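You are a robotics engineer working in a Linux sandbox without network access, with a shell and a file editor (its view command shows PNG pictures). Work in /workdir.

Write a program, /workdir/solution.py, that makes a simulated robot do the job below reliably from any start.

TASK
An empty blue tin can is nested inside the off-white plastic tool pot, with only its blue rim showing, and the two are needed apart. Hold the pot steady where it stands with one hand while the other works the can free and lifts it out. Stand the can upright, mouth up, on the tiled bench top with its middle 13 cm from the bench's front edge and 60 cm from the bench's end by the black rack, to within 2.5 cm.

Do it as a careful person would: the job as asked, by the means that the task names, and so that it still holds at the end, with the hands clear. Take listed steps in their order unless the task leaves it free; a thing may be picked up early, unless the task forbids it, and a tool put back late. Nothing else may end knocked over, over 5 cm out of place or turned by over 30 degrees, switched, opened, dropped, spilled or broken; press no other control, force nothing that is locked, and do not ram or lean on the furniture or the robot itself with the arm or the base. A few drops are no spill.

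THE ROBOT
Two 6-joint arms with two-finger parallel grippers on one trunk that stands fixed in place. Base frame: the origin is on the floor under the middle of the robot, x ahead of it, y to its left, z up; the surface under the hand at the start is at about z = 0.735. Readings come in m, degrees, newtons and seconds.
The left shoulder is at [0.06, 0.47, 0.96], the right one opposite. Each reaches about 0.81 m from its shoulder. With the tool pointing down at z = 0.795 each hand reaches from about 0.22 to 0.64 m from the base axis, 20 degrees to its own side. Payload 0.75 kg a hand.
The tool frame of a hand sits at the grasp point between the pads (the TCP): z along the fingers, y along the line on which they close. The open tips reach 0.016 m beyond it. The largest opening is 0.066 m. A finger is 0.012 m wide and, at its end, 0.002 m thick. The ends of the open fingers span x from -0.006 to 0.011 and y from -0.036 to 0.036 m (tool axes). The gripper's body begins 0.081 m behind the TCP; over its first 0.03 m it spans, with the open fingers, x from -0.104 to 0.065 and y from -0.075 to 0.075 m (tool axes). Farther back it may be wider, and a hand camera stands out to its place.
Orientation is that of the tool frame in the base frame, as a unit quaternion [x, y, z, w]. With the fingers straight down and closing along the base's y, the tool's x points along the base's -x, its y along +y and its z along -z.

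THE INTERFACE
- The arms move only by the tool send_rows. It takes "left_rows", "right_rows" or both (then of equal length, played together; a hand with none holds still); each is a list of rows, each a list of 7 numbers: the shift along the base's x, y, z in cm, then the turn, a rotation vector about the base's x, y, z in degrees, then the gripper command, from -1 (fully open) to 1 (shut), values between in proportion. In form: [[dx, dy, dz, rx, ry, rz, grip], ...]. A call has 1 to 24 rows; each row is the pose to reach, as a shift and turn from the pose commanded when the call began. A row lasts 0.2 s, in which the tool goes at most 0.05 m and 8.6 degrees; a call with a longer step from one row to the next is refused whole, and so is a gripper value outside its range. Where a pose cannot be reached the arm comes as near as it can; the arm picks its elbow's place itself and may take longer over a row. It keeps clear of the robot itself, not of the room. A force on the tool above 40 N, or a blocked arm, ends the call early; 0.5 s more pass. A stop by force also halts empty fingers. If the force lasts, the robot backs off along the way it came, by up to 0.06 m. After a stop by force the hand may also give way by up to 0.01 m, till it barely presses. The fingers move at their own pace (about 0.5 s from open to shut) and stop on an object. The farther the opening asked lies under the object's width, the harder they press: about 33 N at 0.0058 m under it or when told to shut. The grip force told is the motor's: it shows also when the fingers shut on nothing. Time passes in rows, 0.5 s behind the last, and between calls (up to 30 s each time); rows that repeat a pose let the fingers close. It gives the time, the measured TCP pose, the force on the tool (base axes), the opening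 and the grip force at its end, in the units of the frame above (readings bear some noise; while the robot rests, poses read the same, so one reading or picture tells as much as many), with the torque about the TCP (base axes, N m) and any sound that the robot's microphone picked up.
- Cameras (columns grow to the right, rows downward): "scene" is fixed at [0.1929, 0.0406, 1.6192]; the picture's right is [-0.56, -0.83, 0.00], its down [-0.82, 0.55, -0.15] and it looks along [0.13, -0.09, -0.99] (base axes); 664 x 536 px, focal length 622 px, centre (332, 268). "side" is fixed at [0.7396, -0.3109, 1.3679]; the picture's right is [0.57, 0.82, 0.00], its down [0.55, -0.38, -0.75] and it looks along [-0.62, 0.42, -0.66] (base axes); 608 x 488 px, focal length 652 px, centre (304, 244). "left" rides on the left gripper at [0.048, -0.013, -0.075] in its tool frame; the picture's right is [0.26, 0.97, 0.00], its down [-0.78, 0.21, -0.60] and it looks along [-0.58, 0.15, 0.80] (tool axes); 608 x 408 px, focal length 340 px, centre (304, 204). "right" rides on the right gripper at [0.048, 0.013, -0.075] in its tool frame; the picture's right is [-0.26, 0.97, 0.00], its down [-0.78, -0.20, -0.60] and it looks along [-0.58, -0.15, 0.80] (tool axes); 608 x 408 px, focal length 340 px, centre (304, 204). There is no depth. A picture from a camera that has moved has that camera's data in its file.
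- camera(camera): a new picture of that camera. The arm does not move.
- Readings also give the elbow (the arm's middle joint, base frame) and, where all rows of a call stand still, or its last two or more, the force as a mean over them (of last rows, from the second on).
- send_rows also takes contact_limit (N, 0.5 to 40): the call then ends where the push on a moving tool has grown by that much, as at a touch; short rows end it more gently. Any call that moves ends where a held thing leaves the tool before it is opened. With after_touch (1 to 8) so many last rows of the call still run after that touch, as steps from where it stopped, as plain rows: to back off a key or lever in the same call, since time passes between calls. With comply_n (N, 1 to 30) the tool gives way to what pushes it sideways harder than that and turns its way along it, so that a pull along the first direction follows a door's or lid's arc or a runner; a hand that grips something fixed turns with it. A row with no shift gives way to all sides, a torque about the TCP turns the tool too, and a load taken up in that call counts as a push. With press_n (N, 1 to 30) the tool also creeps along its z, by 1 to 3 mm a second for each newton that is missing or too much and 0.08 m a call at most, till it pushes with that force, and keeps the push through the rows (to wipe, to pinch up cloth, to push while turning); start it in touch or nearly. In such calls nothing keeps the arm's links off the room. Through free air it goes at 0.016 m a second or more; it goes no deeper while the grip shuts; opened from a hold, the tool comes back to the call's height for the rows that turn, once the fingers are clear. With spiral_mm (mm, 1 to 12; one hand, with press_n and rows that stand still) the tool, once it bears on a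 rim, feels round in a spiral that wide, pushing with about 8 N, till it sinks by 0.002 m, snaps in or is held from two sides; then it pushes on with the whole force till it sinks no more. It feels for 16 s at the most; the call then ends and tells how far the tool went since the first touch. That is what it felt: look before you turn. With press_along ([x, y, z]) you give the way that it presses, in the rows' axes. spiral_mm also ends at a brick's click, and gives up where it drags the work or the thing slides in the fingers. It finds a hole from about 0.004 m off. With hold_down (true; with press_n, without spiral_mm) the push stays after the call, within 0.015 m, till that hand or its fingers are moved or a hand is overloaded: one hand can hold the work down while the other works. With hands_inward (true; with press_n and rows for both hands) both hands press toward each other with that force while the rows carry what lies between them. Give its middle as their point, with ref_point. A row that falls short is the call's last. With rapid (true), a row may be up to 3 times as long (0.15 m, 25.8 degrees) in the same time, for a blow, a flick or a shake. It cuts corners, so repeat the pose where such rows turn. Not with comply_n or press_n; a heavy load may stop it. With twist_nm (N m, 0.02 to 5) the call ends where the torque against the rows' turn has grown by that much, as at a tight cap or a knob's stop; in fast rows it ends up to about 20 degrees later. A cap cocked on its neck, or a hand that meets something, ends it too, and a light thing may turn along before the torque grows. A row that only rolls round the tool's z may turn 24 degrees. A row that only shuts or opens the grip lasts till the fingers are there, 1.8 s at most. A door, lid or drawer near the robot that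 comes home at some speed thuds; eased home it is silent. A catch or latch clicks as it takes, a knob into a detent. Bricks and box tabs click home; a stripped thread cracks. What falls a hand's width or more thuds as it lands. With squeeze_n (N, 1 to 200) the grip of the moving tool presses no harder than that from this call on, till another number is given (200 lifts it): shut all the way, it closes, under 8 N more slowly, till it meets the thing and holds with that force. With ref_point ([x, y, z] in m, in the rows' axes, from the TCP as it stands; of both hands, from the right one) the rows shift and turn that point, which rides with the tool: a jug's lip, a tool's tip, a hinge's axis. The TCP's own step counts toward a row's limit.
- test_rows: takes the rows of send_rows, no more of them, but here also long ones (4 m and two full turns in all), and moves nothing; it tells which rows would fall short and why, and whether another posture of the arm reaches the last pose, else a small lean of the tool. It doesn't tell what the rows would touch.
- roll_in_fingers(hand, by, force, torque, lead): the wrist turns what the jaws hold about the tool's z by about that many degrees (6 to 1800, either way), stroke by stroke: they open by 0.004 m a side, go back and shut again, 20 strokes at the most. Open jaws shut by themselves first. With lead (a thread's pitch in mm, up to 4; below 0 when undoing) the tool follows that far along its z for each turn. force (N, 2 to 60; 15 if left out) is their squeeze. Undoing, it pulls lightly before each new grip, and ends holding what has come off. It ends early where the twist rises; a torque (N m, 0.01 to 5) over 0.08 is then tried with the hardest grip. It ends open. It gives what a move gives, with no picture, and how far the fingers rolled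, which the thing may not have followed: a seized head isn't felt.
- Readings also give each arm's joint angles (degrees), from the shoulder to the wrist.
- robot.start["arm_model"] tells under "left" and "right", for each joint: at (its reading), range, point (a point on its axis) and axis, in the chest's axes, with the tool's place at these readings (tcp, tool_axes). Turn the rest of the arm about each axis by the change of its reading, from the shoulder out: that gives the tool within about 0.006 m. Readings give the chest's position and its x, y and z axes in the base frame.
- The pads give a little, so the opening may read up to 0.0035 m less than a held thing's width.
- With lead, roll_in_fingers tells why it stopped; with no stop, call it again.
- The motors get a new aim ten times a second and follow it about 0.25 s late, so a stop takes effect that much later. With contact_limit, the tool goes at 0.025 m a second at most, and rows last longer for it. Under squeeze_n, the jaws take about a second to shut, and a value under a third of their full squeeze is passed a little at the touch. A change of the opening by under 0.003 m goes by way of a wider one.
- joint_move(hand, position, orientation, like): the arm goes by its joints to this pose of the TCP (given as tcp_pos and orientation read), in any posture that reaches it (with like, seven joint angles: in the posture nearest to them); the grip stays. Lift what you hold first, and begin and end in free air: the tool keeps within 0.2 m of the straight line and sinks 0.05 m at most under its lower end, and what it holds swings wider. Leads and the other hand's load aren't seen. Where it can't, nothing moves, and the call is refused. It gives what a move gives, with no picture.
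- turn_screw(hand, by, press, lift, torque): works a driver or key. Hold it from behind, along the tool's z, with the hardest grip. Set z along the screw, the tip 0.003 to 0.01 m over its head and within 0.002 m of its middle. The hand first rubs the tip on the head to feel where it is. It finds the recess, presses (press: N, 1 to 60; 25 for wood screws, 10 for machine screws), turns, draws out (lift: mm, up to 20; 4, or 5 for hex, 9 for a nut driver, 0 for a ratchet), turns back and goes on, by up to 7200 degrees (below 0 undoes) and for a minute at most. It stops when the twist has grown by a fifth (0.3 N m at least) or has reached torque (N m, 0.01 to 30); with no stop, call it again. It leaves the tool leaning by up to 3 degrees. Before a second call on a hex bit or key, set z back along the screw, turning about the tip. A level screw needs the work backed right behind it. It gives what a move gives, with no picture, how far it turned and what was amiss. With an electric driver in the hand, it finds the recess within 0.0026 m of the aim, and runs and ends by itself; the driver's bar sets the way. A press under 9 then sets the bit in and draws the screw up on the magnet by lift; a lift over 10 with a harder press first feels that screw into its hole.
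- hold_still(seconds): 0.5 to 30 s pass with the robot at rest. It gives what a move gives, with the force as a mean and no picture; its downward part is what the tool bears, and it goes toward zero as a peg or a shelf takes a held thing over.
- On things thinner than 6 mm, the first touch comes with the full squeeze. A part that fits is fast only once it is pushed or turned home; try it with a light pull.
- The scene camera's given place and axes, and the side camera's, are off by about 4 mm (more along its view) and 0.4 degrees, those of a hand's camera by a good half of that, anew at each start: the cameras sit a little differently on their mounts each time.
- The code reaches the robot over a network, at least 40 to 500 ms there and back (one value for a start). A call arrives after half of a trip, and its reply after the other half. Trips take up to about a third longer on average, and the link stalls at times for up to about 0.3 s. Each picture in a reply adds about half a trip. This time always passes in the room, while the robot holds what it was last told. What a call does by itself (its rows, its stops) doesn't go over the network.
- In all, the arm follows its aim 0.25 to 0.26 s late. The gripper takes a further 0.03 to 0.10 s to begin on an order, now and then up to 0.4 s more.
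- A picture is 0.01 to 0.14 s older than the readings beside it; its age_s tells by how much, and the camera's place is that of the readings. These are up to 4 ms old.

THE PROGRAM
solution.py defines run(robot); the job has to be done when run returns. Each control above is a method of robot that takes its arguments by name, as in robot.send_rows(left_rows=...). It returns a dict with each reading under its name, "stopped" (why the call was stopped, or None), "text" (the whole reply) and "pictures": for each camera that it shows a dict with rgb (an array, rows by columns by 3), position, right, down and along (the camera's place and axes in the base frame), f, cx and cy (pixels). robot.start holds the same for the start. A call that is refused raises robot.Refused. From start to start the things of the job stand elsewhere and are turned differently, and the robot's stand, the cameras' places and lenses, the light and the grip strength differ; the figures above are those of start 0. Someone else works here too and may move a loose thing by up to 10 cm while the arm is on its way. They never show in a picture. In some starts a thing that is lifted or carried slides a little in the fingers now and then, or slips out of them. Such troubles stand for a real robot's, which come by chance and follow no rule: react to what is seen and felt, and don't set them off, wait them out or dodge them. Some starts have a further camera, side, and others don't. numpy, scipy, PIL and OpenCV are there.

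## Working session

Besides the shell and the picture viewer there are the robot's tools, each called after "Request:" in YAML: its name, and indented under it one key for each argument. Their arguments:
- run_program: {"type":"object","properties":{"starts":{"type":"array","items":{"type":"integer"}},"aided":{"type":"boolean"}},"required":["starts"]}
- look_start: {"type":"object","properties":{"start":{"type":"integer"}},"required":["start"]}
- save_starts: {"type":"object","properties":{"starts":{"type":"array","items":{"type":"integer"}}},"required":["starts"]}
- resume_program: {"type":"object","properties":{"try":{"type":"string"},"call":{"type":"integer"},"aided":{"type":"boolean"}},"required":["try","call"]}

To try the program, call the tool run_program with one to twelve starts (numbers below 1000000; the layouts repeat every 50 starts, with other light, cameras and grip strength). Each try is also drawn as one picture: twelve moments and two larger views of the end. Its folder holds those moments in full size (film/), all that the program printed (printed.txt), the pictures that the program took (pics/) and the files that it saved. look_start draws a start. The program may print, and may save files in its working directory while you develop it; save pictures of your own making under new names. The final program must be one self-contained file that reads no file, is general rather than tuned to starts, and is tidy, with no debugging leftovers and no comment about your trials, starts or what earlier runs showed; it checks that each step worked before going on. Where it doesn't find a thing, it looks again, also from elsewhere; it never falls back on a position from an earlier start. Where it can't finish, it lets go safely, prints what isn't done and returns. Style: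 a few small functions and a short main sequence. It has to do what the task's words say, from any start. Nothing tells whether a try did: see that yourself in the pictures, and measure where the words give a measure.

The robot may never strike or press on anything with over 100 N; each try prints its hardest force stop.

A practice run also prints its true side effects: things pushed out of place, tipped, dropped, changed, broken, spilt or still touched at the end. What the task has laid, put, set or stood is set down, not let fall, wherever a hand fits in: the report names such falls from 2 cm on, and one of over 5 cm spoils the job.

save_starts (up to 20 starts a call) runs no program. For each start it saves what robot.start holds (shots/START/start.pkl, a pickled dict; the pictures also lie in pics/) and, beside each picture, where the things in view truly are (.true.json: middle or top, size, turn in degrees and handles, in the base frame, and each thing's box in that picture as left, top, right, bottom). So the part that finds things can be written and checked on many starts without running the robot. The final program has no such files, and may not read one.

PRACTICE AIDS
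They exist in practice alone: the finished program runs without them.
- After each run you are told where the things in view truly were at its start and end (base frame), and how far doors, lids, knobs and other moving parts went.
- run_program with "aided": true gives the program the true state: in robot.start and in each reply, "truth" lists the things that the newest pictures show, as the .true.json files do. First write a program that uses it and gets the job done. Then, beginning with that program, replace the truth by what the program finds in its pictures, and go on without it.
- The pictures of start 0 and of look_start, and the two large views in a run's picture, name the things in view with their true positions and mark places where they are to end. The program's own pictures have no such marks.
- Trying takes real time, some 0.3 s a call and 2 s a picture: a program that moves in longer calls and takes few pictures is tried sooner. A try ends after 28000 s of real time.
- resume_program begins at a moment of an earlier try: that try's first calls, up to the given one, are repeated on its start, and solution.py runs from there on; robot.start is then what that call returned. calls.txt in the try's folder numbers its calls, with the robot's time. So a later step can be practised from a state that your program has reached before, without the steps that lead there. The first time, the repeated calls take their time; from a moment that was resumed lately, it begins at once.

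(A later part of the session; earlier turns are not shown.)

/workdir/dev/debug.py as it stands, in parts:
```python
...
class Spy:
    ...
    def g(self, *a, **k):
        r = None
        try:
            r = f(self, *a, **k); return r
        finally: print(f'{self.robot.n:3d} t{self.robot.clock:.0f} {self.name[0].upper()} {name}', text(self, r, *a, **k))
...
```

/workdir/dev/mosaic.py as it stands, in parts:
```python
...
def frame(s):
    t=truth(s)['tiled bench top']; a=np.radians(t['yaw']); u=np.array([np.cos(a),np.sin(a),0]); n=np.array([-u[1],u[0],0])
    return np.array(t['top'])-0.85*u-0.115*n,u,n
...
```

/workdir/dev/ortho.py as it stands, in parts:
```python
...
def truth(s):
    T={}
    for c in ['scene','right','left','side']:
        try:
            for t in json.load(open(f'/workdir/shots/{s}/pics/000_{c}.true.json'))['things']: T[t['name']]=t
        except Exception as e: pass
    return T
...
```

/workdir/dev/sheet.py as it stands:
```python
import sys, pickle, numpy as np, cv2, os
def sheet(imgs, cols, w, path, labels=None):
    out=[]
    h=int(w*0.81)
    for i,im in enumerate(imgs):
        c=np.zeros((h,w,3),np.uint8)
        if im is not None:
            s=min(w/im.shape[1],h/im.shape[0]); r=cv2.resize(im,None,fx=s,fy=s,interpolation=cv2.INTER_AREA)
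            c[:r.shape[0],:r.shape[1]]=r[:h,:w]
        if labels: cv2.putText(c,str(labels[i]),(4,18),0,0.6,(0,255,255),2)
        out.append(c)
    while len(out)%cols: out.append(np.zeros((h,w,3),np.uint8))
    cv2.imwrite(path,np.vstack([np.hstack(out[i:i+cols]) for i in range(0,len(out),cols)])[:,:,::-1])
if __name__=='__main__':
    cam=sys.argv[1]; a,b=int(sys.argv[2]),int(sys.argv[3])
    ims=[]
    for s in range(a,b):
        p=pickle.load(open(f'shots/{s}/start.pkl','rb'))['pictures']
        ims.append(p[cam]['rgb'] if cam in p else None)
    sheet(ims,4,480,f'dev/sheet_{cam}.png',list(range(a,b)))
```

```bash
cd /workdir && cat dev/p2.py
```

```text
# Moving


def hand_axes(azimuth, lean):
    """Tool axes that lean from straight down toward azimuth, with the camera on the upper side."""
    z = np.sin(lean) * heading(azimuth) - np.cos(lean) * UP
    y = heading(azimuth - np.pi / 2)
    return np.column_stack([np.cross(y, z), y, z])


class Arm:
    """One arm. It learns how far each joint's aim must lead, and where its camera shows it to be."""

    def __init__(self, robot, name):
        self.robot, self.name, self.reply = robot, name, robot.start
        model, chest = robot.start["arm_model"][name], np.array(robot.start["chest position"])
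        self.real = np.ptp(model["range"], axis=1) > 0
        self.rest, self.limits = np.radians(model["at"])[self.real], np.radians(model["range"])[self.real].T
        self.limits += np.radians([[5, 5, 22, 5, 5, 5], [-5] * 6])
        self.pivots, self.hinges = (model["point"] + chest)[self.real], np.array(model["axis"])[self.real]
        self.rest_place, self.rest_axes = model["tcp"] + chest, turn(rotvec(np.transpose(model["tool_axes"])))
        self.shoulder = self.pivots[1]
        self.aim, self.grip = self.joints(), -1.0
        self.sag_and_play = np.radians([[0, -1.2, 0.2, 0, 0, 0], [0.2, 1.2, 0.5, 0.1, 0.15, 0.05]]).T
        self.doubt = np.tile(np.eye(2), (6, 1, 1))
        self.shift, self.twist = np.zeros(3), np.eye(3)

    def reading(self, key):
        return np.array(self.reply[f"{self.name}_{key}"])

    def read_pose(self):
        return self.reading("tcp_pos"), Rotation.from_quat(self.reading("orientation")).as_matrix()

    def pose(self):
        place, axes = self.read_pose()
        return place + self.shift, self.twist @ axes

    def joints(self):
        return self.solve(*self.read_pose(), np.radians(self.reading("joint angles"))[self.real], bounded=False)

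    def forward(self, joints):
        spin, slide = np.eye(3), np.zeros(3)
        for pivot, step in zip(self.pivots, turn(self.hinges * (joints - self.rest)[:, None])):
            spin, slide = spin @ step, slide + spin @ (pivot - step @ pivot)
        return spin @ self.rest_place + slide, spin @ self.rest_axes

    def miss(self, joints, place, axes):
        at, facing = self.forward(joints)
        return np.r_[at - place, 0.04 * rotvec(facing @ axes.T)]

    def solve(self, place, axes, seed, bounded=True):
        """The joints nearest to a pose; beyond reach the place comes before the orientation."""
        bounds = self.limits if bounded else (-np.inf, np.inf)
        return optimize.least_squares(self.miss, np.clip(seed, *bounds), bounds=bounds, args=(place, axes), gtol=1e-9, max_nfev=40).x

    def posture(self, place, axes):
        """The joints for a pose with the wrist least rolled, and how far they miss it."""
        waist = self.hinges[0, 2] * bearing(place - self.shoulder)
        found = [self.solve(place, axes, [waist, 0.5, 1.4, first, 0.6, last]) for first, last in itertools.product((-1.8, 0, 1.8), (-1.8, 1.8))]
        best = min(found, key=lambda q: np.linalg.norm(self.miss(q, place, axes)) + 1e-4 * np.abs(q[3:]).max())
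        return best, np.linalg.norm(self.miss(best, place, axes))

    def jump(self, place, axes):
        """Goes through free air by the joints."""
        self.aim = self.posture(place, axes)[0] + self.sag_and_play[:, 0]
        place, axes = self.forward(self.aim)
        like = np.zeros(len(self.real))
        like[self.real] = np.degrees(self.aim)
        self.reply = self.robot.joint_move(hand=self.name, position=place.tolist(), like=like.tolist(), orientation=Rotation.from_matrix(axes).as_quat().tolist())
        self.doubt += np.diag([1.0, 0.25])
        self.shift, self.twist = np.zeros(3), np.eye(3)
        self.check_stop()

    def check_stop(self):
        if self.reply["stopped"]:
            self.aim = self.joints() + self.sag_and_play[:, 0]
            raise Setback(f"the {self.name} arm was stopped: {self.reply['stopped']}")

    def send(self, aims):
        for first in range(0, len(aims), 24):
            start, facing = self.forward(self.aim)
            poses = [self.forward(aim) for aim in aims[first:first + 24]]
            rows = [np.r_[100 * (p - start), np.degrees(rotvec(a @ facing.T)), self.grip].tolist() for p, a in poses]
            self.reply = self.robot.send_rows(**{f"{self.name}_rows": rows})
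            self.aim = aims[first:first + 24][-1]
            self.check_stop()

    def set_gap(self, gap):
        self.grip = 1 - 2 * gap / OPEN
        self.send([self.aim])

    def move(self, place, axes, step=0.015, free=True):
        """Goes along a straight line; a joint that turns back first takes up its play."""
        held = joints = self.joints()
        start, facing = self.forward(joints)
        shift, swing = place - self.pose()[0], rotvec(self.twist.T @ axes @ facing.T)
        count = int(max(np.linalg.norm(shift) / step, np.linalg.norm(swing) / 0.07)) + 1
        aims, way, lead = [self.aim], np.zeros(6), self.aim - joints
        for share in np.arange(1, count + 1) / count:
            joints = self.solve(start + share * shift, turn(share * swing) @ facing, joints)
            moving = np.abs(joints - held) > [0.001, 0.001, 0.001, 0.006, 0.004, 0.01]
            way = np.where(moving, np.sign(joints - held), way)
            lead = np.where(moving, self.sag_and_play[:, 0] + way * self.sag_and_play[:, 1], lead)
            if np.abs(held + lead - aims[-1]).max() > 0.015:
                aims.append(held + lead)
            held = np.where(moving, joints, held)
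            aims.append(held + lead)
        self.send(aims[1:] + aims[-1:] * 2)
        if free:
            self.learn(way, np.linalg.norm(shift))

    def learn(self, way, distance):
        """A Kalman step on the sag and play of each joint that moved."""
        leads = self.aim - self.joints()
        self.doubt += np.diag([4.0, 1.0]) * (distance + 0.005)
        for joint in np.flatnonzero(way):
            weights, doubt = np.array([1, way[joint]]), self.doubt[joint]
            gain = doubt @ weights / (weights @ doubt @ weights + 0.005)
            self.sag_and_play[joint] += gain * (leads[joint] - weights @ self.sag_and_play[joint])
            doubt -= np.outer(gain, weights @ doubt)
        self.sag_and_play[:, 1] = np.maximum(self.sag_and_play[:, 1], 0)

    def settle(self, place, axes, step=0.015, within=0.002):
        for _ in range(4):
            self.move(place, axes, step)
            if np.linalg.norm(self.pose()[0] - place) < within:
                return
        require(np.linalg.norm(self.pose()[0] - place) < within + 0.006, f"the {self.name} hand cannot get to its place")

    def bear_down(self, place, axes, lag):
        """Lowers the hand about to place until what lies under it holds it back by lag."""
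        for depth in np.arange(-0.003, 0.02, 0.003):
            self.move(place - depth * UP, axes, step=0.003, free=False)
            if self.pose()[0][2] > place[2] - depth + lag:
                return
        raise Setback(f"the {self.name} hand met nothing")

    def relax(self):
        self.send([self.joints() + self.sag_and_play[:, 0]] * 2)

    def look(self, bench):
        """A picture from the hand; where the tiles show, they correct the hand's pose."""
        view = View(self.robot.camera(camera=self.name)["pictures"][self.name])
        tcp, axes = self.read_pose()[0], view.axes
        offset = view.place - tcp
        view.place, view.axes = tcp + self.shift + self.twist @ offset, self.twist @ axes
        view.registered = register(view, bench, 0.04 if self.shift.any() else 0.14)
        if view.registered:
            self.twist = view.axes @ axes.T
            self.shift = view.place - self.twist @ offset - tcp
        return view

    def find(self, bench, vessel, near, reach):
        middle = find_mouth(self.look(bench), vessel.mouth, near, reach, rise=0.012)
        require(middle is not None, f"the {self.name} hand does not see the {vessel.name}")
        return middle
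```

```bash
cd /workdir && cat dev/p3.py && cat dev/debug.py
```

```text
# The steps of the job


def fixed_views(robot):
    for name in ("scene", "side"):
        if name in robot.start["pictures"]:
            yield View(robot.camera(camera=name)["pictures"][name])


def park(arm):
    arm.jump(arm.shoulder + [0.28, 0.0, 0.13], hand_axes(np.radians(-90 if arm.name == "left" else 90), 0.0))


def find_bench(robot):
    for view in itertools.chain(fixed_views(robot), fixed_views(robot)):
        bench = fit_bench(view)
        if bench:
            return bench
    raise Setback("the bench was not found")


def find_goal(left, bench):
    """Looks along the bench for its end, from one place after another, and measures off the goal."""
    for along, into, swing in ((0.33, 0.3, -0.2), (0.25, 0.15, 0.0), (0.3, 0.24, -0.6), (0.4, 0.25, -0.3), (0.15, 0.12, -0.3)):
        lookout = bench.point(bench.flat(left.shoulder)[0] + along, bench.front + into, BENCH_Z + 0.43)
        left.jump(lookout, hand_axes(bench.yaw + swing, 0.17))
        view = left.look(bench)
        end = fit_end(view, bench) if view.registered else None
        if end is not None:
            park(left)
            return bench.point(end + FROM_END, bench.front + FROM_FRONT, CAN.top)
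    raise Setback("the bench's end was not found")


def locate(robot, right, bench, goal, vessel):
    """The middle of a standing vessel's mouth, from the fixed cameras or else from the right hand."""

    def hand_views():
        for along in (0.1, 0.3, 0.0):
            lookout = goal + along * bench.axes[0] - 0.08 * bench.axes[1] + 0.22 * UP
            right.jump(lookout, hand_axes(bearing(lookout - right.shoulder) + 0.35, 0.6))
            view = right.look(bench)
            park(right)
            yield view

    near = np.r_[(goal + 0.18 * bench.axes[0])[:2], vessel.top]
    for view in itertools.chain(fixed_views(robot), hand_views()):
        middle = find_mouth(view, vessel.mouth, near, 0.33)
        if middle is not None:
            return middle
    raise Setback(f"the {vessel.name} is not to be seen standing")


def hold_pot(left, bench, pot):
    """Presses the pot down with the shut fingers on the near side of its rim, clear of the can."""
    straight = bearing(pot - left.shoulder)
    azimuth = straight + np.copysign(np.radians(15), bench.yaw - straight)
    axes = hand_axes(azimuth, np.radians(65))
    to_grip = -0.039 * heading(azimuth) - axes @ [-0.004, 0.0, 0.016]
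    left.jump(pot + to_grip - 0.03 * heading(azimuth) + 0.11 * UP, axes)
    pot = left.find(bench, POT, pot, 0.1)
    for height in (0.045, 0.02):
        left.settle(pot + to_grip + height * UP, axes)
        pot = left.find(bench, POT, pot, 0.02)
    left.set_gap(0.0)
    left.settle(pot + to_grip + 0.008 * UP, axes)
    left.bear_down(pot + to_grip, axes, lag=0.005)


def let_go_of_pot(left):
    place, axes = left.pose()
    left.move(place + 0.012 * UP, axes, step=0.006)
    left.move(place + 0.06 * UP - 0.08 * heading(bearing(axes[:, 2])), axes)
    left.set_gap(OPEN)
    park(left)


def reaching_axes(right, place, lean):
    return hand_axes(bearing(place - right.shoulder) + np.radians(20), lean)


def least_lean(right, places):
    """The steepest attitude in which the right hand reaches all these places and a little above."""
    for lean in np.radians(np.arange(15, 46, 3)):
        if all(right.posture(p + 0.05 * UP, reaching_axes(right, p, lean))[1] < 0.0003 for p in places):
            return lean
    raise Setback("it is out of the right hand's reach")


def holding(right):
    return 0.03 < right.reading("finger_gap") < OPEN - 0.003


def take(right, bench, vessel, mouth, lean):
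    """Spreads the right fingers inside a vessel's mouth; returns where that is."""
    axes = reaching_axes(right, mouth, lean)
    right.jump(mouth + 0.12 * UP - 0.02 * axes[:, 2], axes)
    mouth = right.find(bench, vessel, mouth, 0.1)
    right.settle(mouth + 0.04 * UP, axes)
    mouth = right.find(bench, vessel, mouth, 0.02)
    right.set_gap(0.02)
    right.settle(mouth + vessel.grip_depth * axes[:, 2], axes, step=0.008, within=0.003)
    right.set_gap(OPEN)
    require(holding(right), f"the fingers missed the {vessel.name}")
    return mouth


def carry(right, place, axes, step=0.012, within=0.004):
    right.settle(place, axes, step, within)
    require(holding(right), "the load slipped off the fingers")


def let_go(right):
    right.relax()
    right.set_gap(0.02)
    place, axes = right.pose()
    right.move(place + 0.01 * UP, axes, step=0.006)
    right.move(place + 0.11 * UP - 0.02 * axes[:, 2], axes)
    right.set_gap(OPEN)
    park(right)


def set_down(right, bench, vessel, spot, axes):
    """Brings the held vessel low over the spot, sees how it hangs and lowers it until it stands."""
    to_grip = vessel.grip_depth * axes[:, 2]
    carry(right, spot + to_grip + 0.016 * UP, axes)
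    view = right.look(bench)
    mouth = find_mouth(view, vessel.mouth, right.pose()[0] - to_grip, 0.015, rise=0.012)
    if mouth is not None:
        to_grip = right.pose()[0] - mouth
    carry(right, spot + to_grip + 0.009 * UP, axes)
    right.bear_down(spot + to_grip, axes, lag=0.003)
    let_go(right)


def move_can_out(left, right, bench, pot, can, goal):
    lean = least_lean(right, [can, goal])
    hold_pot(left, bench, pot)
    can = take(right, bench, CAN, can, lean)
    place, axes = right.pose()
    carry(right, place + 0.012 * UP, axes, step=0.006)
    right.move(place + 0.14 * UP, axes, step=0.01)
    require(holding(right), "the can slipped back")
    let_go_of_pot(left)
    clear = can + (goal - can) * min(1, 0.115 / apart(goal, can)) + place - can
    axes = turn((bearing(goal - right.shoulder) - bearing(can - right.shoulder)) * UP) @ axes
    carry(right, clear + 0.135 * UP, axes, within=0.008)
    carry(right, clear + 0.02 * UP, axes, within=0.008)
    set_down(right, bench, CAN, goal, axes)


def run(robot):
    left, right = Arm(robot, "left"), Arm(robot, "right")
    park(left)
    park(right)
    bench = find_bench(robot)
    goal = find_goal(left, bench)
    pot, can = (locate(robot, right, bench, goal, vessel) for vessel in (POT, CAN))
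    print(goal, pot, can)
    move_can_out(left, right, bench, pot, can, goal)
    pot, can = (locate(robot, right, bench, goal, vessel) for vessel in (POT, CAN))
    print(goal, pot, can)


# ---- development hooks
import pickle, time
np.set_printoptions(precision=4, suppress=True, linewidth=220)
LOG = []
class Spy:
    def __init__(s, robot): s._r = robot; s.start = robot.start; s.Refused = robot.Refused; s.truth = robot.start.get('truth'); s.clock = 0; s.n = 0
    def __getattr__(s, name):
        def call(**k):
            r = getattr(s._r, name)(**k); LOG.append((name, k, r)); s.n += 1
            s.truth = r.get('truth', s.truth); s.clock = r.get('clock', s.clock); return r
        return call
    def things(s):
        return ' '.join('%s %s y%s t%s;' % (t['name'][-3:], t['centre'], t.get('yaw'), t.get('tilt')) for t in s.truth or [] if t['name'] in ('white tool pot', 'blue tool can'))
def _wrap(name, text):
    f = getattr(Arm, name)
    def g(self, *a, **k):
        r = None
        try:
            r = f(self, *a, **k); return r
        finally: print(f'{self.robot.n:3d} t{self.robot.clock:.0f} {self.name[0].upper()} {name}', text(self, r, *a, **k))
    setattr(Arm, name, g)
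_mm = lambda v: (np.array(v) * 1000).round(1)
_st = lambda s: f"F {s.reading('wrist_force')} gap {s.reading('finger_gap')} | {s.robot.things()}"
_wrap('move', lambda s, r, p, A, *a, **k: f"{p} err {_mm(s.pose()[0]-p)} {np.degrees(rotvec(s.pose()[1]@A.T)).round(1)} " + _st(s))
_wrap('jump', lambda s, r, p, A: f"{p} err {_mm(s.pose()[0]-p)} q {s.reading('joint angles')} lean {np.degrees(np.arccos(-A[2,2])):.0f}")
_wrap('set_gap', lambda s, r, g: f"{g} at {s.pose()[0]} " + _st(s))
_wrap('relax', lambda s, r: f"at {s.pose()[0]} " + _st(s))
def _lk(s, v, b):
    s.view = v; q = getattr(v, 'quality', (0, 0))
    return f"{v.registered} q {q[0]:.2f} {q[1]} twist {np.degrees(rotvec(s.twist)).round(1)} shift {_mm(s.shift)}"
_wrap('look', _lk)
_wrap('find', lambda s, r, b, v, near, reach: f"{v.name} {r} score {s.view.score:.2f} moved {_mm(r-near) if r is not None else None}")
_run = run
def run(robot):
    try: _run(Spy(robot))
    finally: pickle.dump(LOG, open('log.pkl', 'wb'))
```

```bash
cd /workdir && cat runs/013_start0/printed.txt; ls runs/013_start0; ls runs
```

```text
  1 t2 L jump [0.3401 0.47   1.0901] err [-0.2 -1.6 -2.4] q [  0.4 -14.4   0.  100.2  -0.1  94.9  89.7] lean 0
  2 t4 R jump [ 0.3401 -0.47    1.0901] err [ 2.   1.2 -2.8] q [  0.3 -14.2   0.  100.1  -0.1  94.5  89.7] lean 0
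  4 t7 L jump [0.3621 0.3061 1.165 ] err [-4.1  4.2  1.6] q [ 25.2  -6.8   0.   77.6   5.1 100.3 150.3] lean 10
  5 t7 L look True q 0.91 6635 twist [-3.4  1.3 -3.8] shift [-9.4 -0.6  8.6]
  6 t10 L jump [0.3401 0.47   1.0901] err [ 0.1 -1.1 -2.5] q [  0.1 -14.4   0.  100.2   0.2  94.8  90.3] lean 0
[0.3533 0.0758 0.845 ] [ 0.4368 -0.0938  0.86  ] [ 0.4417 -0.098   0.845 ]
  9 t15 L jump [ 0.3753 -0.0399  0.9804] err [0.4 5.5 3.9] q [ 65.2  21.5   0.   98.3 -96.6  22.3 -71.5] lean 65
 10 t15 L look True q 0.99 26502 twist [0.8 0.8 3.7] shift [18.7 24.3  0.7]
 10 t15 L find pot [ 0.4387 -0.0922  0.8606] score 0.99 moved [1.9 1.6 0.6]
 11 t19 L move [ 0.3997 -0.058   0.916 ] err [-2.2  2.3 -7.3] [ 0.6  0.6 -0.1] F [-5.3 13.6  6.6] gap 0.066 | pot [0.438, -0.099, 0.798] y-45.0 t0; can [0.442, -0.103, 0.794] y-45.0 t0;
 12 t20 L move [ 0.3997 -0.058   0.916 ] err [ 0.1 -1.6 -0.8] [-0.   0.1  0.1] F [-0.8  1.  -7.4] gap 0.066 | pot [0.438, -0.099, 0.798] y-45.0 t0; can [0.442, -0.103, 0.794] y-45.0 t0;
 13 t20 L look True q 0.99 21210 twist [ 0.2 -0.8  4.1] shift [18.9 24.3 -3.3]
 13 t20 L find pot [ 0.4358 -0.092   0.8566] score 0.99 moved [-2.9  0.2 -4. ]
 14 t23 L move [ 0.3968 -0.0578  0.887 ] err [-0.8  3.7 -4.9] [0.5 0.3 0.4] F [-1.5 -0.3  4.2] gap 0.066 | pot [0.438, -0.099, 0.798] y-45.0 t0; can [0.442, -0.103, 0.794] y-45.0 t0;
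 15 t25 L move [ 0.3968 -0.0578  0.887 ] err [ 0.   1.6 -2. ] [ 0.5 -0.2 -0.1] F [-6.9 13.1  5.7] gap 0.066 | pot [0.438, -0.099, 0.798] y-45.0 t0; can [0.442, -0.103, 0.794] y-45.0 t0;
 16 t26 L move [ 0.3968 -0.0578  0.887 ] err [1.4 0.3 0.5] [ 0.5 -0.4  0.2] F [-7.7 12.8  4. ] gap 0.066 | pot [0.438, -0.099, 0.798] y-45.0 t0; can [0.442, -0.103, 0.794] y-45.0 t0;
 17 t26 L look True q 0.99 18611 twist [0.6 0.4 3.9] shift [22.8 23.3  3.8]
 17 t26 L find pot [ 0.4381 -0.0931  0.8615] score 0.99 moved [ 2.3 -1.1  4.9]
 18 t29 L set_gap 0.0 at [ 0.4021 -0.0592  0.895 ] F [-3.1  5.1  5.7] gap 0.0 | pot [0.438, -0.099, 0.798] y-45.0 t0; can [0.442, -0.103, 0.794] y-45.0 t0;
 19 t30 L move [ 0.3991 -0.0589  0.8799] err [-0.8  0.5 -0.5] [ 0.2  0.3 -0.1] F [ 1.7 -3.   6. ] gap 0.0 | pot [0.438, -0.099, 0.798] y-45.0 t0; can [0.442, -0.103, 0.794] y-45.0 t0;
 20 t32 L move [ 0.3991 -0.0589  0.8749] err [-0.8  0.1 -2.2] [ 0.1 -0.2 -0.1] F [-5.7 13.5  7.1] gap 0.0 | pot [0.438, -0.099, 0.798] y-45.0 t0; can [0.442, -0.103, 0.794] y-45.0 t0;
 21 t33 L move [ 0.3991 -0.0589  0.8719] err [ 1.3  0.7 -0.9] [ 0.3 -0.3  0.2] F [-6.  11.4  4. ] gap 0.0 | pot [0.438, -0.099, 0.798] y-45.0 t0; can [0.442, -0.102, 0.794] y-45.0 t0;
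 22 t35 L move [ 0.3991 -0.0589  0.8689] err [1.  0.  1.9] [-0.2 -0.2  0.3] F [-0.4  0.2  7.3] gap 0.0 | pot [0.438, -0.099, 0.798] y-45.0 t0; can [0.442, -0.103, 0.794] y-45.0 t0;
 23 t36 L move [ 0.3991 -0.0589  0.8659] err [ 1.  -0.3  4.8] [-0.6 -0.3  0.1] F [-1.7  0.9  9.9] gap 0.0 | pot [0.438, -0.099, 0.798] y-45.0 t0; can [0.442, -0.103, 0.794] y-45.0 t0;
 24 t38 L move [ 0.3991 -0.0589  0.8629] err [ 1.5 -1.8  7.5] [-0.5 -0.5  0. ] F [-7.5 14.6 12.8] gap 0.0 | pot [0.439, -0.1, 0.798] y-45.0 t0; can [0.443, -0.104, 0.794] y-45.0 t0;
 25 t40 R jump [ 0.4394 -0.1027  0.9843] err [-2.9 -5.3  2.7] q [ 41.8  24.    0.   71.7   5.9  70.8 156. ] lean 15
 26 t40 R look True q 0.99 11333 twist [-3.9  1.6 -0. ] shift [ 5.3  8.2 -3.4]
 26 t40 R find can [ 0.4444 -0.0942  0.8476] score 0.94 moved [2.8 3.8 2.6]
 27 t44 R move [ 0.4444 -0.0942  0.8876] err [-2.7 -3.1 -5.3] [-0.8  0.6 -0.4] F [1.2 2.6 5.9] gap 0.066 | pot [0.439, -0.101, 0.798] y-44.0 t0; can [0.443, -0.104, 0.794] y-44.0 t0;
 28 t46 R move [ 0.4444 -0.0942  0.8876] err [-0.8  0.1 -1.4] [0.1 0.4 0.3] F [-1.8  0.2 -7.7] gap 0.066 | pot [0.439, -0.101, 0.798] y-44.0 t0; can [0.443, -0.105, 0.794] y-44.0 t0;
 29 t46 R look True q 0.99 11200 twist [-2.6  0.7  1.2] shift [-1.8  1.4 -5.2]
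 29 t46 R find can [ 0.4416 -0.0985  0.848 ] score 0.94 moved [-2.8 -4.4  0.4]
 30 t48 R set_gap 0.02 at [ 0.4375 -0.1007  0.8862] F [-2.1  0.  -6.9] gap 0.0202 | pot [0.439, -0.101, 0.798] y-44.0 t0; can [0.443, -0.105, 0.794] y-44.0 t0;
 31 t50 R move [ 0.4416 -0.0985  0.848 ] err [-0.2 -0.1  0.2] [ 0.2 -0.1  0.4] F [-8.6 -7.6  4.1] gap 0.0202 | pot [0.439, -0.101, 0.798] y-44.0 t0; can [0.443, -0.105, 0.794] y-44.0 t0;
 32 t56 R set_gap 0.066 at [ 0.442  -0.0971  0.8482] F [-1.5 -1.7  5.6] gap 0.0413 | pot [0.44, -0.102, 0.798] y-43.0 t0; can [0.445, -0.104, 0.794] y-44.0 t0;
 33 t58 R move [ 0.442  -0.0971  0.8602] err [-1.6 -0.8 -6.1] [-0.3  0.7  0.2] F [  6.1   4.2 -10.3] gap 0.0413 | pot [0.44, -0.102, 0.798] y-43.0 t0; can [0.443, -0.105, 0.8] y-44.0 t1;
 34 t60 R move [ 0.442  -0.0971  0.8602] err [-0.4 -1.  -1.6] [-0.5  0.2  0.4] F [  2.1   1.  -11.9] gap 0.0413 | pot [0.44, -0.102, 0.798] y-43.0 t0; can [0.444, -0.106, 0.804] y-43.0 t1;
 35 t63 R move [ 0.442  -0.0971  0.9882] err [-1.3 -0.7  1. ] [0.1 0.  0.2] F [  0.9   1.5 -11.1] gap 0.0414 | pot [0.44, -0.102, 0.798] y-43.0 t0; can [0.445, -0.105, 0.934] y-44.0 t1;
 36 t65 L move [ 0.4006 -0.0607  0.8824] err [-1.4 -1.1 -0.4] [-0.3 -0.2 -0.3] F [  6.8 -13.6 -11.2] gap 0.0 | pot [0.44, -0.102, 0.798] y-43.0 t0; can [0.445, -0.104, 0.936] y-44.0 t1;
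 37 t68 L move [ 0.3405 -0.0079  0.9304] err [2.5 0.5 5.3] [-0.2 -0.4  0.9] F [  5.9 -14.7  -9.2] gap 0.0 | pot [0.44, -0.102, 0.798] y-43.0 t0; can [0.446, -0.104, 0.937] y-44.0 t1;
 38 t69 L set_gap 0.066 at [ 0.3422 -0.0071  0.9354] F [  4.6 -11.   -8.2] gap 0.066 | pot [0.44, -0.102, 0.798] y-43.0 t0; can [0.446, -0.104, 0.938] y-44.0 t1;
 39 t73 L jump [0.3401 0.47   1.0901] err [ 0.7  3.5 -5.2] q [  0.2 -14.5   0.  100.8  -1.2  94.   90.4] lean 0
 40 t76 R move [0.3901 0.0055 0.9815] err [-0.7  1.3 -5.1] [-0.2  0.   0.1] F [-15.9 -21.9  -9.6] gap 0.0416 | pot [0.44, -0.102, 0.798] y-43.0 t0; can [0.396, -0.001, 0.921] y-27.0 t1;
 41 t80 R move [0.3901 0.0055 0.8665] err [ 1.3 -2.  -0.5] [-0.7 -0.1 -0. ] F [0.6 2.1 4.5] gap 0.0418 | pot [0.44, -0.102, 0.798] y-43.0 t0; can [0.397, -0.005, 0.81] y-26.0 t1;
 42 t82 R move [0.3533 0.0758 0.861 ] err [1.1 0.  1.6] [-0.   0.2  0.4] F [-14.4 -26.4  -4. ] gap 0.0418 | pot [0.44, -0.102, 0.798] y-43.0 t0; can [0.361, 0.068, 0.806] y-26.0 t1;
 43 t82 R look True q 1.00 22735 twist [-3.2  0.4  0.2] shift [ 2.8 -0.  -6.2]
 44 t85 R move [0.3519 0.076  0.855 ] err [-3.6  0.  -4.6] [-0.   0.4 -0.9] F [18.1 29.3 -5.3] gap 0.0418 | pot [0.44, -0.102, 0.798] y-43.0 t0; can [0.35, 0.07, 0.795] y-26.0 t1;
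 45 t86 R move [0.3519 0.076  0.855 ] err [-0.1 -1.1 -2.1] [0.1 0.3 0.1] F [-12.7 -21.5  -2.9] gap 0.0418 | pot [0.44, -0.102, 0.798] y-43.0 t0; can [0.354, 0.069, 0.798] y-25.0 t1;
 46 t88 R move [0.3519 0.076  0.849 ] err [ 0.7 -0.4  4.5] [0.3 0.1 0.2] F [-10.5 -18.7  -0.1] gap 0.0419 | pot [0.44, -0.102, 0.798] y-43.0 t0; can [0.355, 0.07, 0.798] y-25.0 t2;
 47 t89 R relax at [0.3528 0.0764 0.8554] F [ 7.6 13.2 -1.5] gap 0.0419 | pot [0.44, -0.102, 0.798] y-43.0 t0; can [0.355, 0.071, 0.8] y-26.0 t2;
 48 t90 R set_gap 0.02 at [0.3527 0.0768 0.8556] F [ 3.   2.3 -4.1] gap 0.0198 | pot [0.44, -0.102, 0.798] y-43.0 t0; can [0.358, 0.075, 0.79] y-19.0 t0;
 49 t92 R move [0.3527 0.0768 0.8656] err [0.2 1.1 5.1] [ 0.7 -0.5  0.2] F [-0.1  0.8 -9. ] gap 0.0198 | pot [0.44, -0.102, 0.798] y-43.0 t0; can [0.358, 0.075, 0.79] y-19.0 t0;
 50 t95 R move [0.352  0.0714 0.9848] err [-1.5 -0.3  6.7] [ 0.6 -0.1 -0.1] F [-16.9 -27.6  -9.5] gap 0.0198 | pot [0.44, -0.102, 0.798] y-43.0 t0; can [0.358, 0.075, 0.79] y-19.0 t0;
 51 t96 R set_gap 0.066 at [0.3513 0.0716 0.9879] F [-1.3 -2.3  0.5] gap 0.0656 | pot [0.44, -0.102, 0.798] y-43.0 t0; can [0.358, 0.075, 0.79] y-19.0 t0;
 52 t99 R jump [ 0.3401 -0.47    1.0901] err [6.3 1.5 6.4] q [  0.  -14.    0.   98.1   0.5  95.1  90.2] lean 0
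[0.3533 0.0758 0.845 ] [ 0.4387 -0.0969  0.86  ] [0.357  0.0788 0.845 ]
calls.txt
film
film.png
log.pkl
pics
printed.txt
solution.py
002_start1
005_start46
006_start0
007_start1
008_start0
009_start0
010_start0
011_start0
011_start1
011_start32
011_start46
012_start1
012_start32
012_start46
013_start0
```

View /workdir/runs/013_start0/film.png

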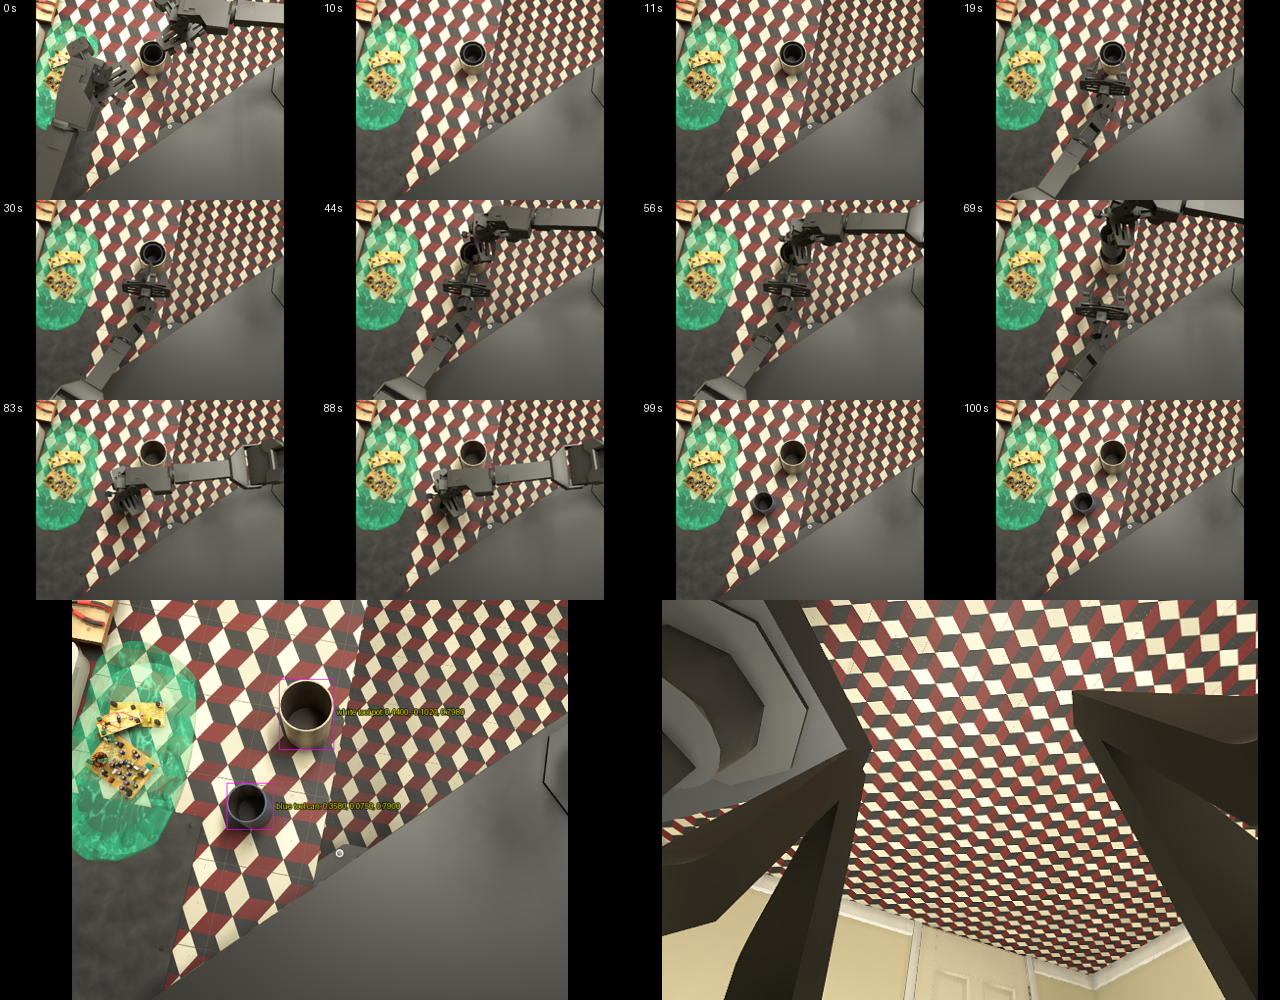

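```bash
cd /workdir && cat dev/mosaic.py | head -40; cat dev/ortho.py | head -30; cat dev/show.py; cat > dev/lay.py <<'E'
import sys; sys.path.insert(0,'dev')
import numpy as np, json, glob
from ortho import truth
from mosaic import frame
for s in range(50):
    t={x['name']:x for x in truth(s)} if not isinstance(truth(s),dict) else truth(s)
    o,u,n=frame(s)
    o=np.array(o)[:2];u=np.array(u)[:2];n=np.array(n)[:2]
    p=np.array(t['white tool pot']['centre'])[:2]; g=o+0.2*u+0.115*n
    L=np.array([.06,.47]);R=np.array([.06,-.47])
    b=lambda v: np.degrees(np.arctan2(v[1],v[0]))
    print(s,'pot',p.round(3),'un %.3f %.3f'%((p-o)@u,(p-o)@n),'goal',g.round(3),'dL %.3f dRpot %.3f dRgoal %.3f dLgoal %.3f'%tuple(map(np.linalg.norm,(p-L,p-R,g-R,g-L))),'pot-goal %.3f dir %.0f  bearingR(goal) %.0f bearingL(pot) %.0f'%(np.linalg.norm(p-g),b(p-g),b(g-R),b(p-L)))
E
python3 dev/lay.py
```

```text
import sys,os; sys.path.insert(0,'dev')
from ortho import *
def frame(s):
    t=truth(s)['tiled bench top']; a=np.radians(t['yaw']); u=np.array([np.cos(a),np.sin(a),0]); n=np.array([-u[1],u[0],0])
    return np.array(t['top'])-0.85*u-0.115*n,u,n
if __name__=='__main__':
    res=0.001; u=np.arange(-0.5,1.0,res); n=np.arange(1.0,-0.1,-res); st=[]
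    for s in range(50):
        o,U,N=frame(s); P=o+u[None,:,None]*U+n[:,None,None]*N
        S=pickle.load(open(f'shots/{s}/start.pkl','rb'))
        for c in ('scene','side'):
            p=S['pictures'][c]; q,d=proj(p,P); q[d<0]=-5
            im=cv2.remap(p['rgb'],q[...,0].astype('f4')-.5,q[...,1].astype('f4')-.5,cv2.INTER_LINEAR)
            st.append(im)
    st=np.array(st); ok=st.max(-1)>0
    m=(st.sum(0,dtype='f4')/np.maximum(ok.sum(0),1)[...,None]).astype('u1')
    np.save('dev/mosaic.npy',m)
    for a in np.arange(-1,1.1,0.1):
        x=int(round((a+0.5)/res)); y=int(round((1.0-a)/res))
        cv2.line(m,(x,0),(x,1100),(0,255,255)); cv2.putText(m,f'{a:.1f}',(x+2,22),0,0.45,(0,255,255))
        cv2.line(m,(0,y),(1500,y),(0,255,255)); cv2.putText(m,f'{a:.1f}',(10,y-3),0,0.45,(0,255,255))
    cv2.imwrite('dev/a.png',m[:,:,::-1])
import sys, pickle, numpy as np, cv2, json
def proj(p,P):
    d=np.asarray(P)-p['position']; z=d@p['along']
    return np.stack([p['cx']+p['f']*(d@p['right'])/z, p['cy']+p['f']*(d@p['down'])/z],-1),z
def truth(s):
    T={}
    for c in ['scene','right','left','side']:
        try:
            for t in json.load(open(f'/workdir/shots/{s}/pics/000_{c}.true.json'))['things']: T[t['name']]=t
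        except Exception as e: pass
    return T
U=np.array([1,-1,0])/2**.5; N=np.array([1,1,0])/2**.5
def ortho(p,o,z=0.735,ur=(-0.7,1.0),nr=(-0.2,0.9),res=0.002):
    u=np.arange(*ur,res); n=np.arange(nr[1],nr[0],-res)
    P=o+u[None,:,None]*U+n[:,None,None]*N; P[...,2]=z
    q,d=proj(p,P); q[d<0]=-1
    im=cv2.remap(p['rgb'],q[...,0].astype('f4')-.5,q[...,1].astype('f4')-.5,cv2.INTER_LINEAR)
    for a in np.arange(-1,1.1,0.1):
        x=int(round((a-ur[0])/res)); y=int(round((nr[1]-a)/res))
        cv2.line(im,(x,0),(x,8),(0,255,255)); cv2.putText(im,f'{a:.1f}',(x-10,22),0,0.35,(0,255,255))
        cv2.line(im,(0,y),(8,y),(0,255,255)); cv2.putText(im,f'{a:.1f}',(10,y+3),0,0.35,(0,255,255))
    return im
if __name__=='__main__':
    ims=[]
    for a in sys.argv[1:]:
        s,c=a.split(':'); st=pickle.load(open(f'shots/{s}/start.pkl','rb'))
        o=np.array(truth(s)['tiled bench top']['top'])-0.85*U-0.115*N
        ims.append(ortho(st['pictures'][c],o))
    cv2.imwrite('dev/ortho.png',np.vstack([np.hstack(ims[i:i+2]) for i in range(0,len(ims),2)])[:,:,::-1])
import sys,pickle,glob; sys.path.insert(0,'dev')
from sheet import sheet
import os
d=sys.argv[1] if len(sys.argv)>1 and sys.argv[1]!='-' else sorted(glob.glob('runs/*'),key=os.path.getmtime)[-1]
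import cv2
fs=sorted(glob.glob(d+'/pics/*.png'))
fs=[f for f in fs if not os.path.basename(f).startswith('000')]
if len(sys.argv)>2: fs=eval('fs['+sys.argv[2]+']')
cols=int(sys.argv[3]) if len(sys.argv)>3 else 4
sheet([cv2.imread(f)[:,:,::-1] for f in fs],cols,min(608,1600//cols),'dev/a.png',[os.path.basename(f)[:-4] for f in fs]); print(d)
0 pot [ 0.438 -0.099] un 0.380 0.055 goal [0.353 0.071] dL 0.683 dRpot 0.530 dRgoal 0.615 dLgoal 0.496 pot-goal 0.190 dir -63  bearingR(goal) 62 bearingL(pot) -56
1 pot [ 0.434 -0.033] un 0.380 0.049 goal [0.353 0.142] dL 0.627 dRpot 0.575 dRgoal 0.678 dLgoal 0.440 pot-goal 0.192 dir -65  bearingR(goal) 64 bearingL(pot) -53
2 pot [ 0.523 -0.184] un 0.500 0.104 goal [0.318 0.036] dL 0.801 dRpot 0.544 dRgoal 0.568 dLgoal 0.505 pot-goal 0.300 dir -47  bearingR(goal) 63 bearingL(pot) -55
3 pot [ 0.613 -0.132] un 0.526 0.105 goal [0.389 0.106] dL 0.817 dRpot 0.648 dRgoal 0.663 dLgoal 0.491 pot-goal 0.326 dir -47  bearingR(goal) 60 bearingL(pot) -47
4 pot [ 0.593 -0.112] un 0.498 0.105 goal [0.389 0.106] dL 0.789 dRpot 0.642 dRgoal 0.663 dLgoal 0.491 pot-goal 0.298 dir -47  bearingR(goal) 60 bearingL(pot) -48
5 pot [ 0.474 -0.064] un 0.380 0.155 goal [0.318 0.036] dL 0.676 dRpot 0.580 dRgoal 0.568 dLgoal 0.505 pot-goal 0.185 dir -33  bearingR(goal) 63 bearingL(pot) -52
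6 pot [ 0.602 -0.192] un 0.562 0.105 goal [0.353 0.071] dL 0.856 dRpot 0.609 dRgoal 0.615 dLgoal 0.496 pot-goal 0.362 dir -47  bearingR(goal) 62 bearingL(pot) -51
7 pot [ 0.608 -0.127] un 0.519 0.105 goal [0.389 0.106] dL 0.810 dRpot 0.646 dRgoal 0.663 dLgoal 0.491 pot-goal 0.319 dir -47  bearingR(goal) 60 bearingL(pot) -47
8 pot [ 0.525 -0.012] un 0.380 0.178 goal [0.353 0.071] dL 0.670 dRpot 0.653 dRgoal 0.615 dLgoal 0.496 pot-goal 0.190 dir -26  bearingR(goal) 62 bearingL(pot) -46
9 pot [ 0.634 -0.224] un 0.557 0.104 goal [0.389 0.036] dL 0.901 dRpot 0.624 dRgoal 0.603 dLgoal 0.545 pot-goal 0.357 dir -47  bearingR(goal) 57 bearingL(pot) -50
10 pot [ 0.621 -0.211] un 0.538 0.104 goal [0.389 0.036] dL 0.882 dRpot 0.618 dRgoal 0.603 dLgoal 0.545 pot-goal 0.338 dir -47  bearingR(goal) 57 bearingL(pot) -51
11 pot [ 0.537 -0.198] un 0.520 0.104 goal [0.318 0.036] dL 0.821 dRpot 0.549 dRgoal 0.568 dLgoal 0.505 pot-goal 0.320 dir -47  bearingR(goal) 63 bearingL(pot) -54
12 pot [ 0.41  -0.071] un 0.340 0.104 goal [0.318 0.036] dL 0.644 dRpot 0.531 dRgoal 0.568 dLgoal 0.505 pot-goal 0.141 dir -49  bearingR(goal) 63 bearingL(pot) -57
13 pot [ 0.464 -0.074] un 0.380 0.041 goal [0.389 0.106] dL 0.678 dRpot 0.566 dRgoal 0.663 dLgoal 0.491 pot-goal 0.195 dir -67  bearingR(goal) 60 bearingL(pot) -53
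14 pot [ 0.454 -0.115] un 0.453 0.105 goal [0.282 0.071] dL 0.705 dRpot 0.530 dRgoal 0.585 dLgoal 0.457 pot-goal 0.253 dir -47  bearingR(goal) 68 bearingL(pot) -56
15 pot [ 0.566 -0.156] un 0.511 0.105 goal [0.353 0.071] dL 0.805 dRpot 0.596 dRgoal 0.615 dLgoal 0.496 pot-goal 0.311 dir -47  bearingR(goal) 62 bearingL(pot) -51
16 pot [ 0.533 -0.194] un 0.514 0.104 goal [0.318 0.036] dL 0.815 dRpot 0.548 dRgoal 0.568 dLgoal 0.505 pot-goal 0.314 dir -47  bearingR(goal) 63 bearingL(pot) -55
17 pot [ 0.484 -0.073] un 0.444 0.105 goal [0.318 0.107] dL 0.689 dRpot 0.581 dRgoal 0.632 dLgoal 0.446 pot-goal 0.244 dir -47  bearingR(goal) 66 bearingL(pot) -52
18 pot [ 0.522 -0.016] un 0.380 0.173 goal [0.353 0.071] dL 0.671 dRpot 0.648 dRgoal 0.615 dLgoal 0.496 pot-goal 0.190 dir -27  bearingR(goal) 62 bearingL(pot) -46
19 pot [ 0.414 -0.052] un 0.380 0.021 goal [0.353 0.142] dL 0.631 dRpot 0.548 dRgoal 0.678 dLgoal 0.440 pot-goal 0.203 dir -73  bearingR(goal) 64 bearingL(pot) -56
20 pot [ 0.45 -0.04] un 0.347 0.105 goal [0.353 0.071] dL 0.642 dRpot 0.581 dRgoal 0.615 dLgoal 0.496 pot-goal 0.147 dir -49  bearingR(goal) 62 bearingL(pot) -53
21 pot [ 0.511 -0.1  ] un 0.432 0.106 goal [0.353 0.071] dL 0.727 dRpot 0.583 dRgoal 0.615 dLgoal 0.496 pot-goal 0.232 dir -47  bearingR(goal) 62 bearingL(pot) -52
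22 pot [ 0.451 -0.112] un 0.348 0.105 goal [ 0.353 -0.   ] dL 0.701 dRpot 0.530 dRgoal 0.554 dLgoal 0.554 pot-goal 0.148 dir -49  bearingR(goal) 58 bearingL(pot) -56
23 pot [ 0.539 -0.069] un 0.380 0.147 goal [0.389 0.036] dL 0.721 dRpot 0.625 dRgoal 0.603 dLgoal 0.545 pot-goal 0.183 dir -35  bearingR(goal) 57 bearingL(pot) -48
24 pot [ 0.485 -0.075] un 0.446 0.105 goal [0.318 0.106] dL 0.691 dRpot 0.580 dRgoal 0.631 dLgoal 0.447 pot-goal 0.246 dir -47  bearingR(goal) 66 bearingL(pot) -52
25 pot [ 0.433 -0.023] un 0.322 0.105 goal [0.353 0.071] dL 0.618 dRpot 0.582 dRgoal 0.615 dLgoal 0.496 pot-goal 0.123 dir -50  bearingR(goal) 62 bearingL(pot) -53
26 pot [ 0.508 -0.169] un 0.479 0.104 goal [0.318 0.036] dL 0.780 dRpot 0.540 dRgoal 0.568 dLgoal 0.505 pot-goal 0.279 dir -47  bearingR(goal) 63 bearingL(pot) -55
27 pot [ 0.604 -0.194] un 0.514 0.104 goal [0.389 0.036] dL 0.858 dRpot 0.610 dRgoal 0.603 dLgoal 0.545 pot-goal 0.314 dir -47  bearingR(goal) 57 bearingL(pot) -51
28 pot [ 0.602 -0.121] un 0.562 0.105 goal [0.353 0.142] dL 0.802 dRpot 0.645 dRgoal 0.678 dLgoal 0.440 pot-goal 0.362 dir -47  bearingR(goal) 64 bearingL(pot) -47
29 pot [ 0.57  -0.038] un 0.380 0.141 goal [0.424 0.071] dL 0.720 dRpot 0.668 dRgoal 0.652 dLgoal 0.541 pot-goal 0.182 dir -37  bearingR(goal) 56 bearingL(pot) -45
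30 pot [ 0.401 -0.062] un 0.327 0.104 goal [0.318 0.036] dL 0.632 dRpot 0.532 dRgoal 0.568 dLgoal 0.505 pot-goal 0.128 dir -50  bearingR(goal) 63 bearingL(pot) -57
31 pot [ 0.475 -0.062] un 0.379 0.057 goal [0.389 0.106] dL 0.675 dRpot 0.582 dRgoal 0.663 dLgoal 0.491 pot-goal 0.188 dir -63  bearingR(goal) 60 bearingL(pot) -52
32 pot [ 0.646 -0.235] un 0.573 0.105 goal [0.389 0.036] dL 0.917 dRpot 0.631 dRgoal 0.603 dLgoal 0.545 pot-goal 0.373 dir -47  bearingR(goal) 57 bearingL(pot) -50
33 pot [0.526 0.059] un 0.380 0.179 goal [0.353 0.142] dL 0.621 dRpot 0.705 dRgoal 0.678 dLgoal 0.440 pot-goal 0.191 dir -26  bearingR(goal) 64 bearingL(pot) -41
34 pot [ 0.536 -0.126] un 0.518 0.104 goal [0.318 0.107] dL 0.763 dRpot 0.587 dRgoal 0.632 dLgoal 0.446 pot-goal 0.319 dir -47  bearingR(goal) 66 bearingL(pot) -51
35 pot [0.557 0.02 ] un 0.379 0.173 goal [0.389 0.106] dL 0.670 dRpot 0.698 dRgoal 0.663 dLgoal 0.491 pot-goal 0.188 dir -27  bearingR(goal) 60 bearingL(pot) -42
36 pot [ 0.557 -0.147] un 0.498 0.105 goal [0.353 0.071] dL 0.792 dRpot 0.593 dRgoal 0.615 dLgoal 0.496 pot-goal 0.298 dir -47  bearingR(goal) 62 bearingL(pot) -51
37 pot [ 0.482 -0.056] un 0.380 0.166 goal [0.318 0.036] dL 0.674 dRpot 0.591 dRgoal 0.568 dLgoal 0.505 pot-goal 0.188 dir -29  bearingR(goal) 63 bearingL(pot) -51
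38 pot [ 0.483 -0.002] un 0.293 0.105 goal [0.424 0.071] dL 0.634 dRpot 0.631 dRgoal 0.652 dLgoal 0.541 pot-goal 0.093 dir -51  bearingR(goal) 56 bearingL(pot) -48
39 pot [0.505 0.038] un 0.380 0.149 goal [0.353 0.142] dL 0.620 dRpot 0.675 dRgoal 0.678 dLgoal 0.440 pot-goal 0.184 dir -34  bearingR(goal) 64 bearingL(pot) -44
40 pot [ 0.446 -0.107] un 0.341 0.105 goal [ 0.353 -0.   ] dL 0.694 dRpot 0.530 dRgoal 0.554 dLgoal 0.554 pot-goal 0.141 dir -49  bearingR(goal) 58 bearingL(pot) -56
41 pot [ 0.54  -0.059] un 0.423 0.105 goal [0.389 0.106] dL 0.714 dRpot 0.632 dRgoal 0.663 dLgoal 0.491 pot-goal 0.223 dir -48  bearingR(goal) 60 bearingL(pot) -48
42 pot [ 0.547 -0.137] un 0.533 0.105 goal [0.318 0.106] dL 0.778 dRpot 0.590 dRgoal 0.631 dLgoal 0.447 pot-goal 0.333 dir -47  bearingR(goal) 66 bearingL(pot) -51
43 pot [ 0.477 -0.138] un 0.435 0.104 goal [0.318 0.036] dL 0.737 dRpot 0.533 dRgoal 0.568 dLgoal 0.505 pot-goal 0.235 dir -48  bearingR(goal) 63 bearingL(pot) -56
44 pot [ 0.649 -0.168] un 0.577 0.105 goal [0.389 0.106] dL 0.868 dRpot 0.662 dRgoal 0.663 dLgoal 0.491 pot-goal 0.377 dir -47  bearingR(goal) 60 bearingL(pot) -47
45 pot [ 0.643 -0.233] un 0.569 0.104 goal [0.389 0.036] dL 0.913 dRpot 0.629 dRgoal 0.603 dLgoal 0.545 pot-goal 0.369 dir -47  bearingR(goal) 57 bearingL(pot) -50
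46 pot [ 0.312 -0.08 ] un 0.380 0.027 goal [0.4 0.1] dL 0.605 dRpot 0.464 dRgoal 0.664 dLgoal 0.502 pot-goal 0.200 dir -116  bearingR(goal) 59 bearingL(pot) -65
47 pot [ 0.533 -0.123] un 0.414 0.104 goal [0.389 0.036] dL 0.759 dRpot 0.587 dRgoal 0.603 dLgoal 0.545 pot-goal 0.214 dir -48  bearingR(goal) 57 bearingL(pot) -51
48 pot [ 0.312 -0.08 ] un 0.380 0.027 goal [0.4 0.1] dL 0.605 dRpot 0.464 dRgoal 0.664 dLgoal 0.502 pot-goal 0.200 dir -116  bearingR(goal) 59 bearingL(pot) -65
49 pot [ 0.533 -0.123] un 0.414 0.104 goal [0.389 0.036] dL 0.759 dRpot 0.587 dRgoal 0.603 dLgoal 0.545 pot-goal 0.214 dir -48  bearingR(goal) 57 bearingL(pot) -51
```

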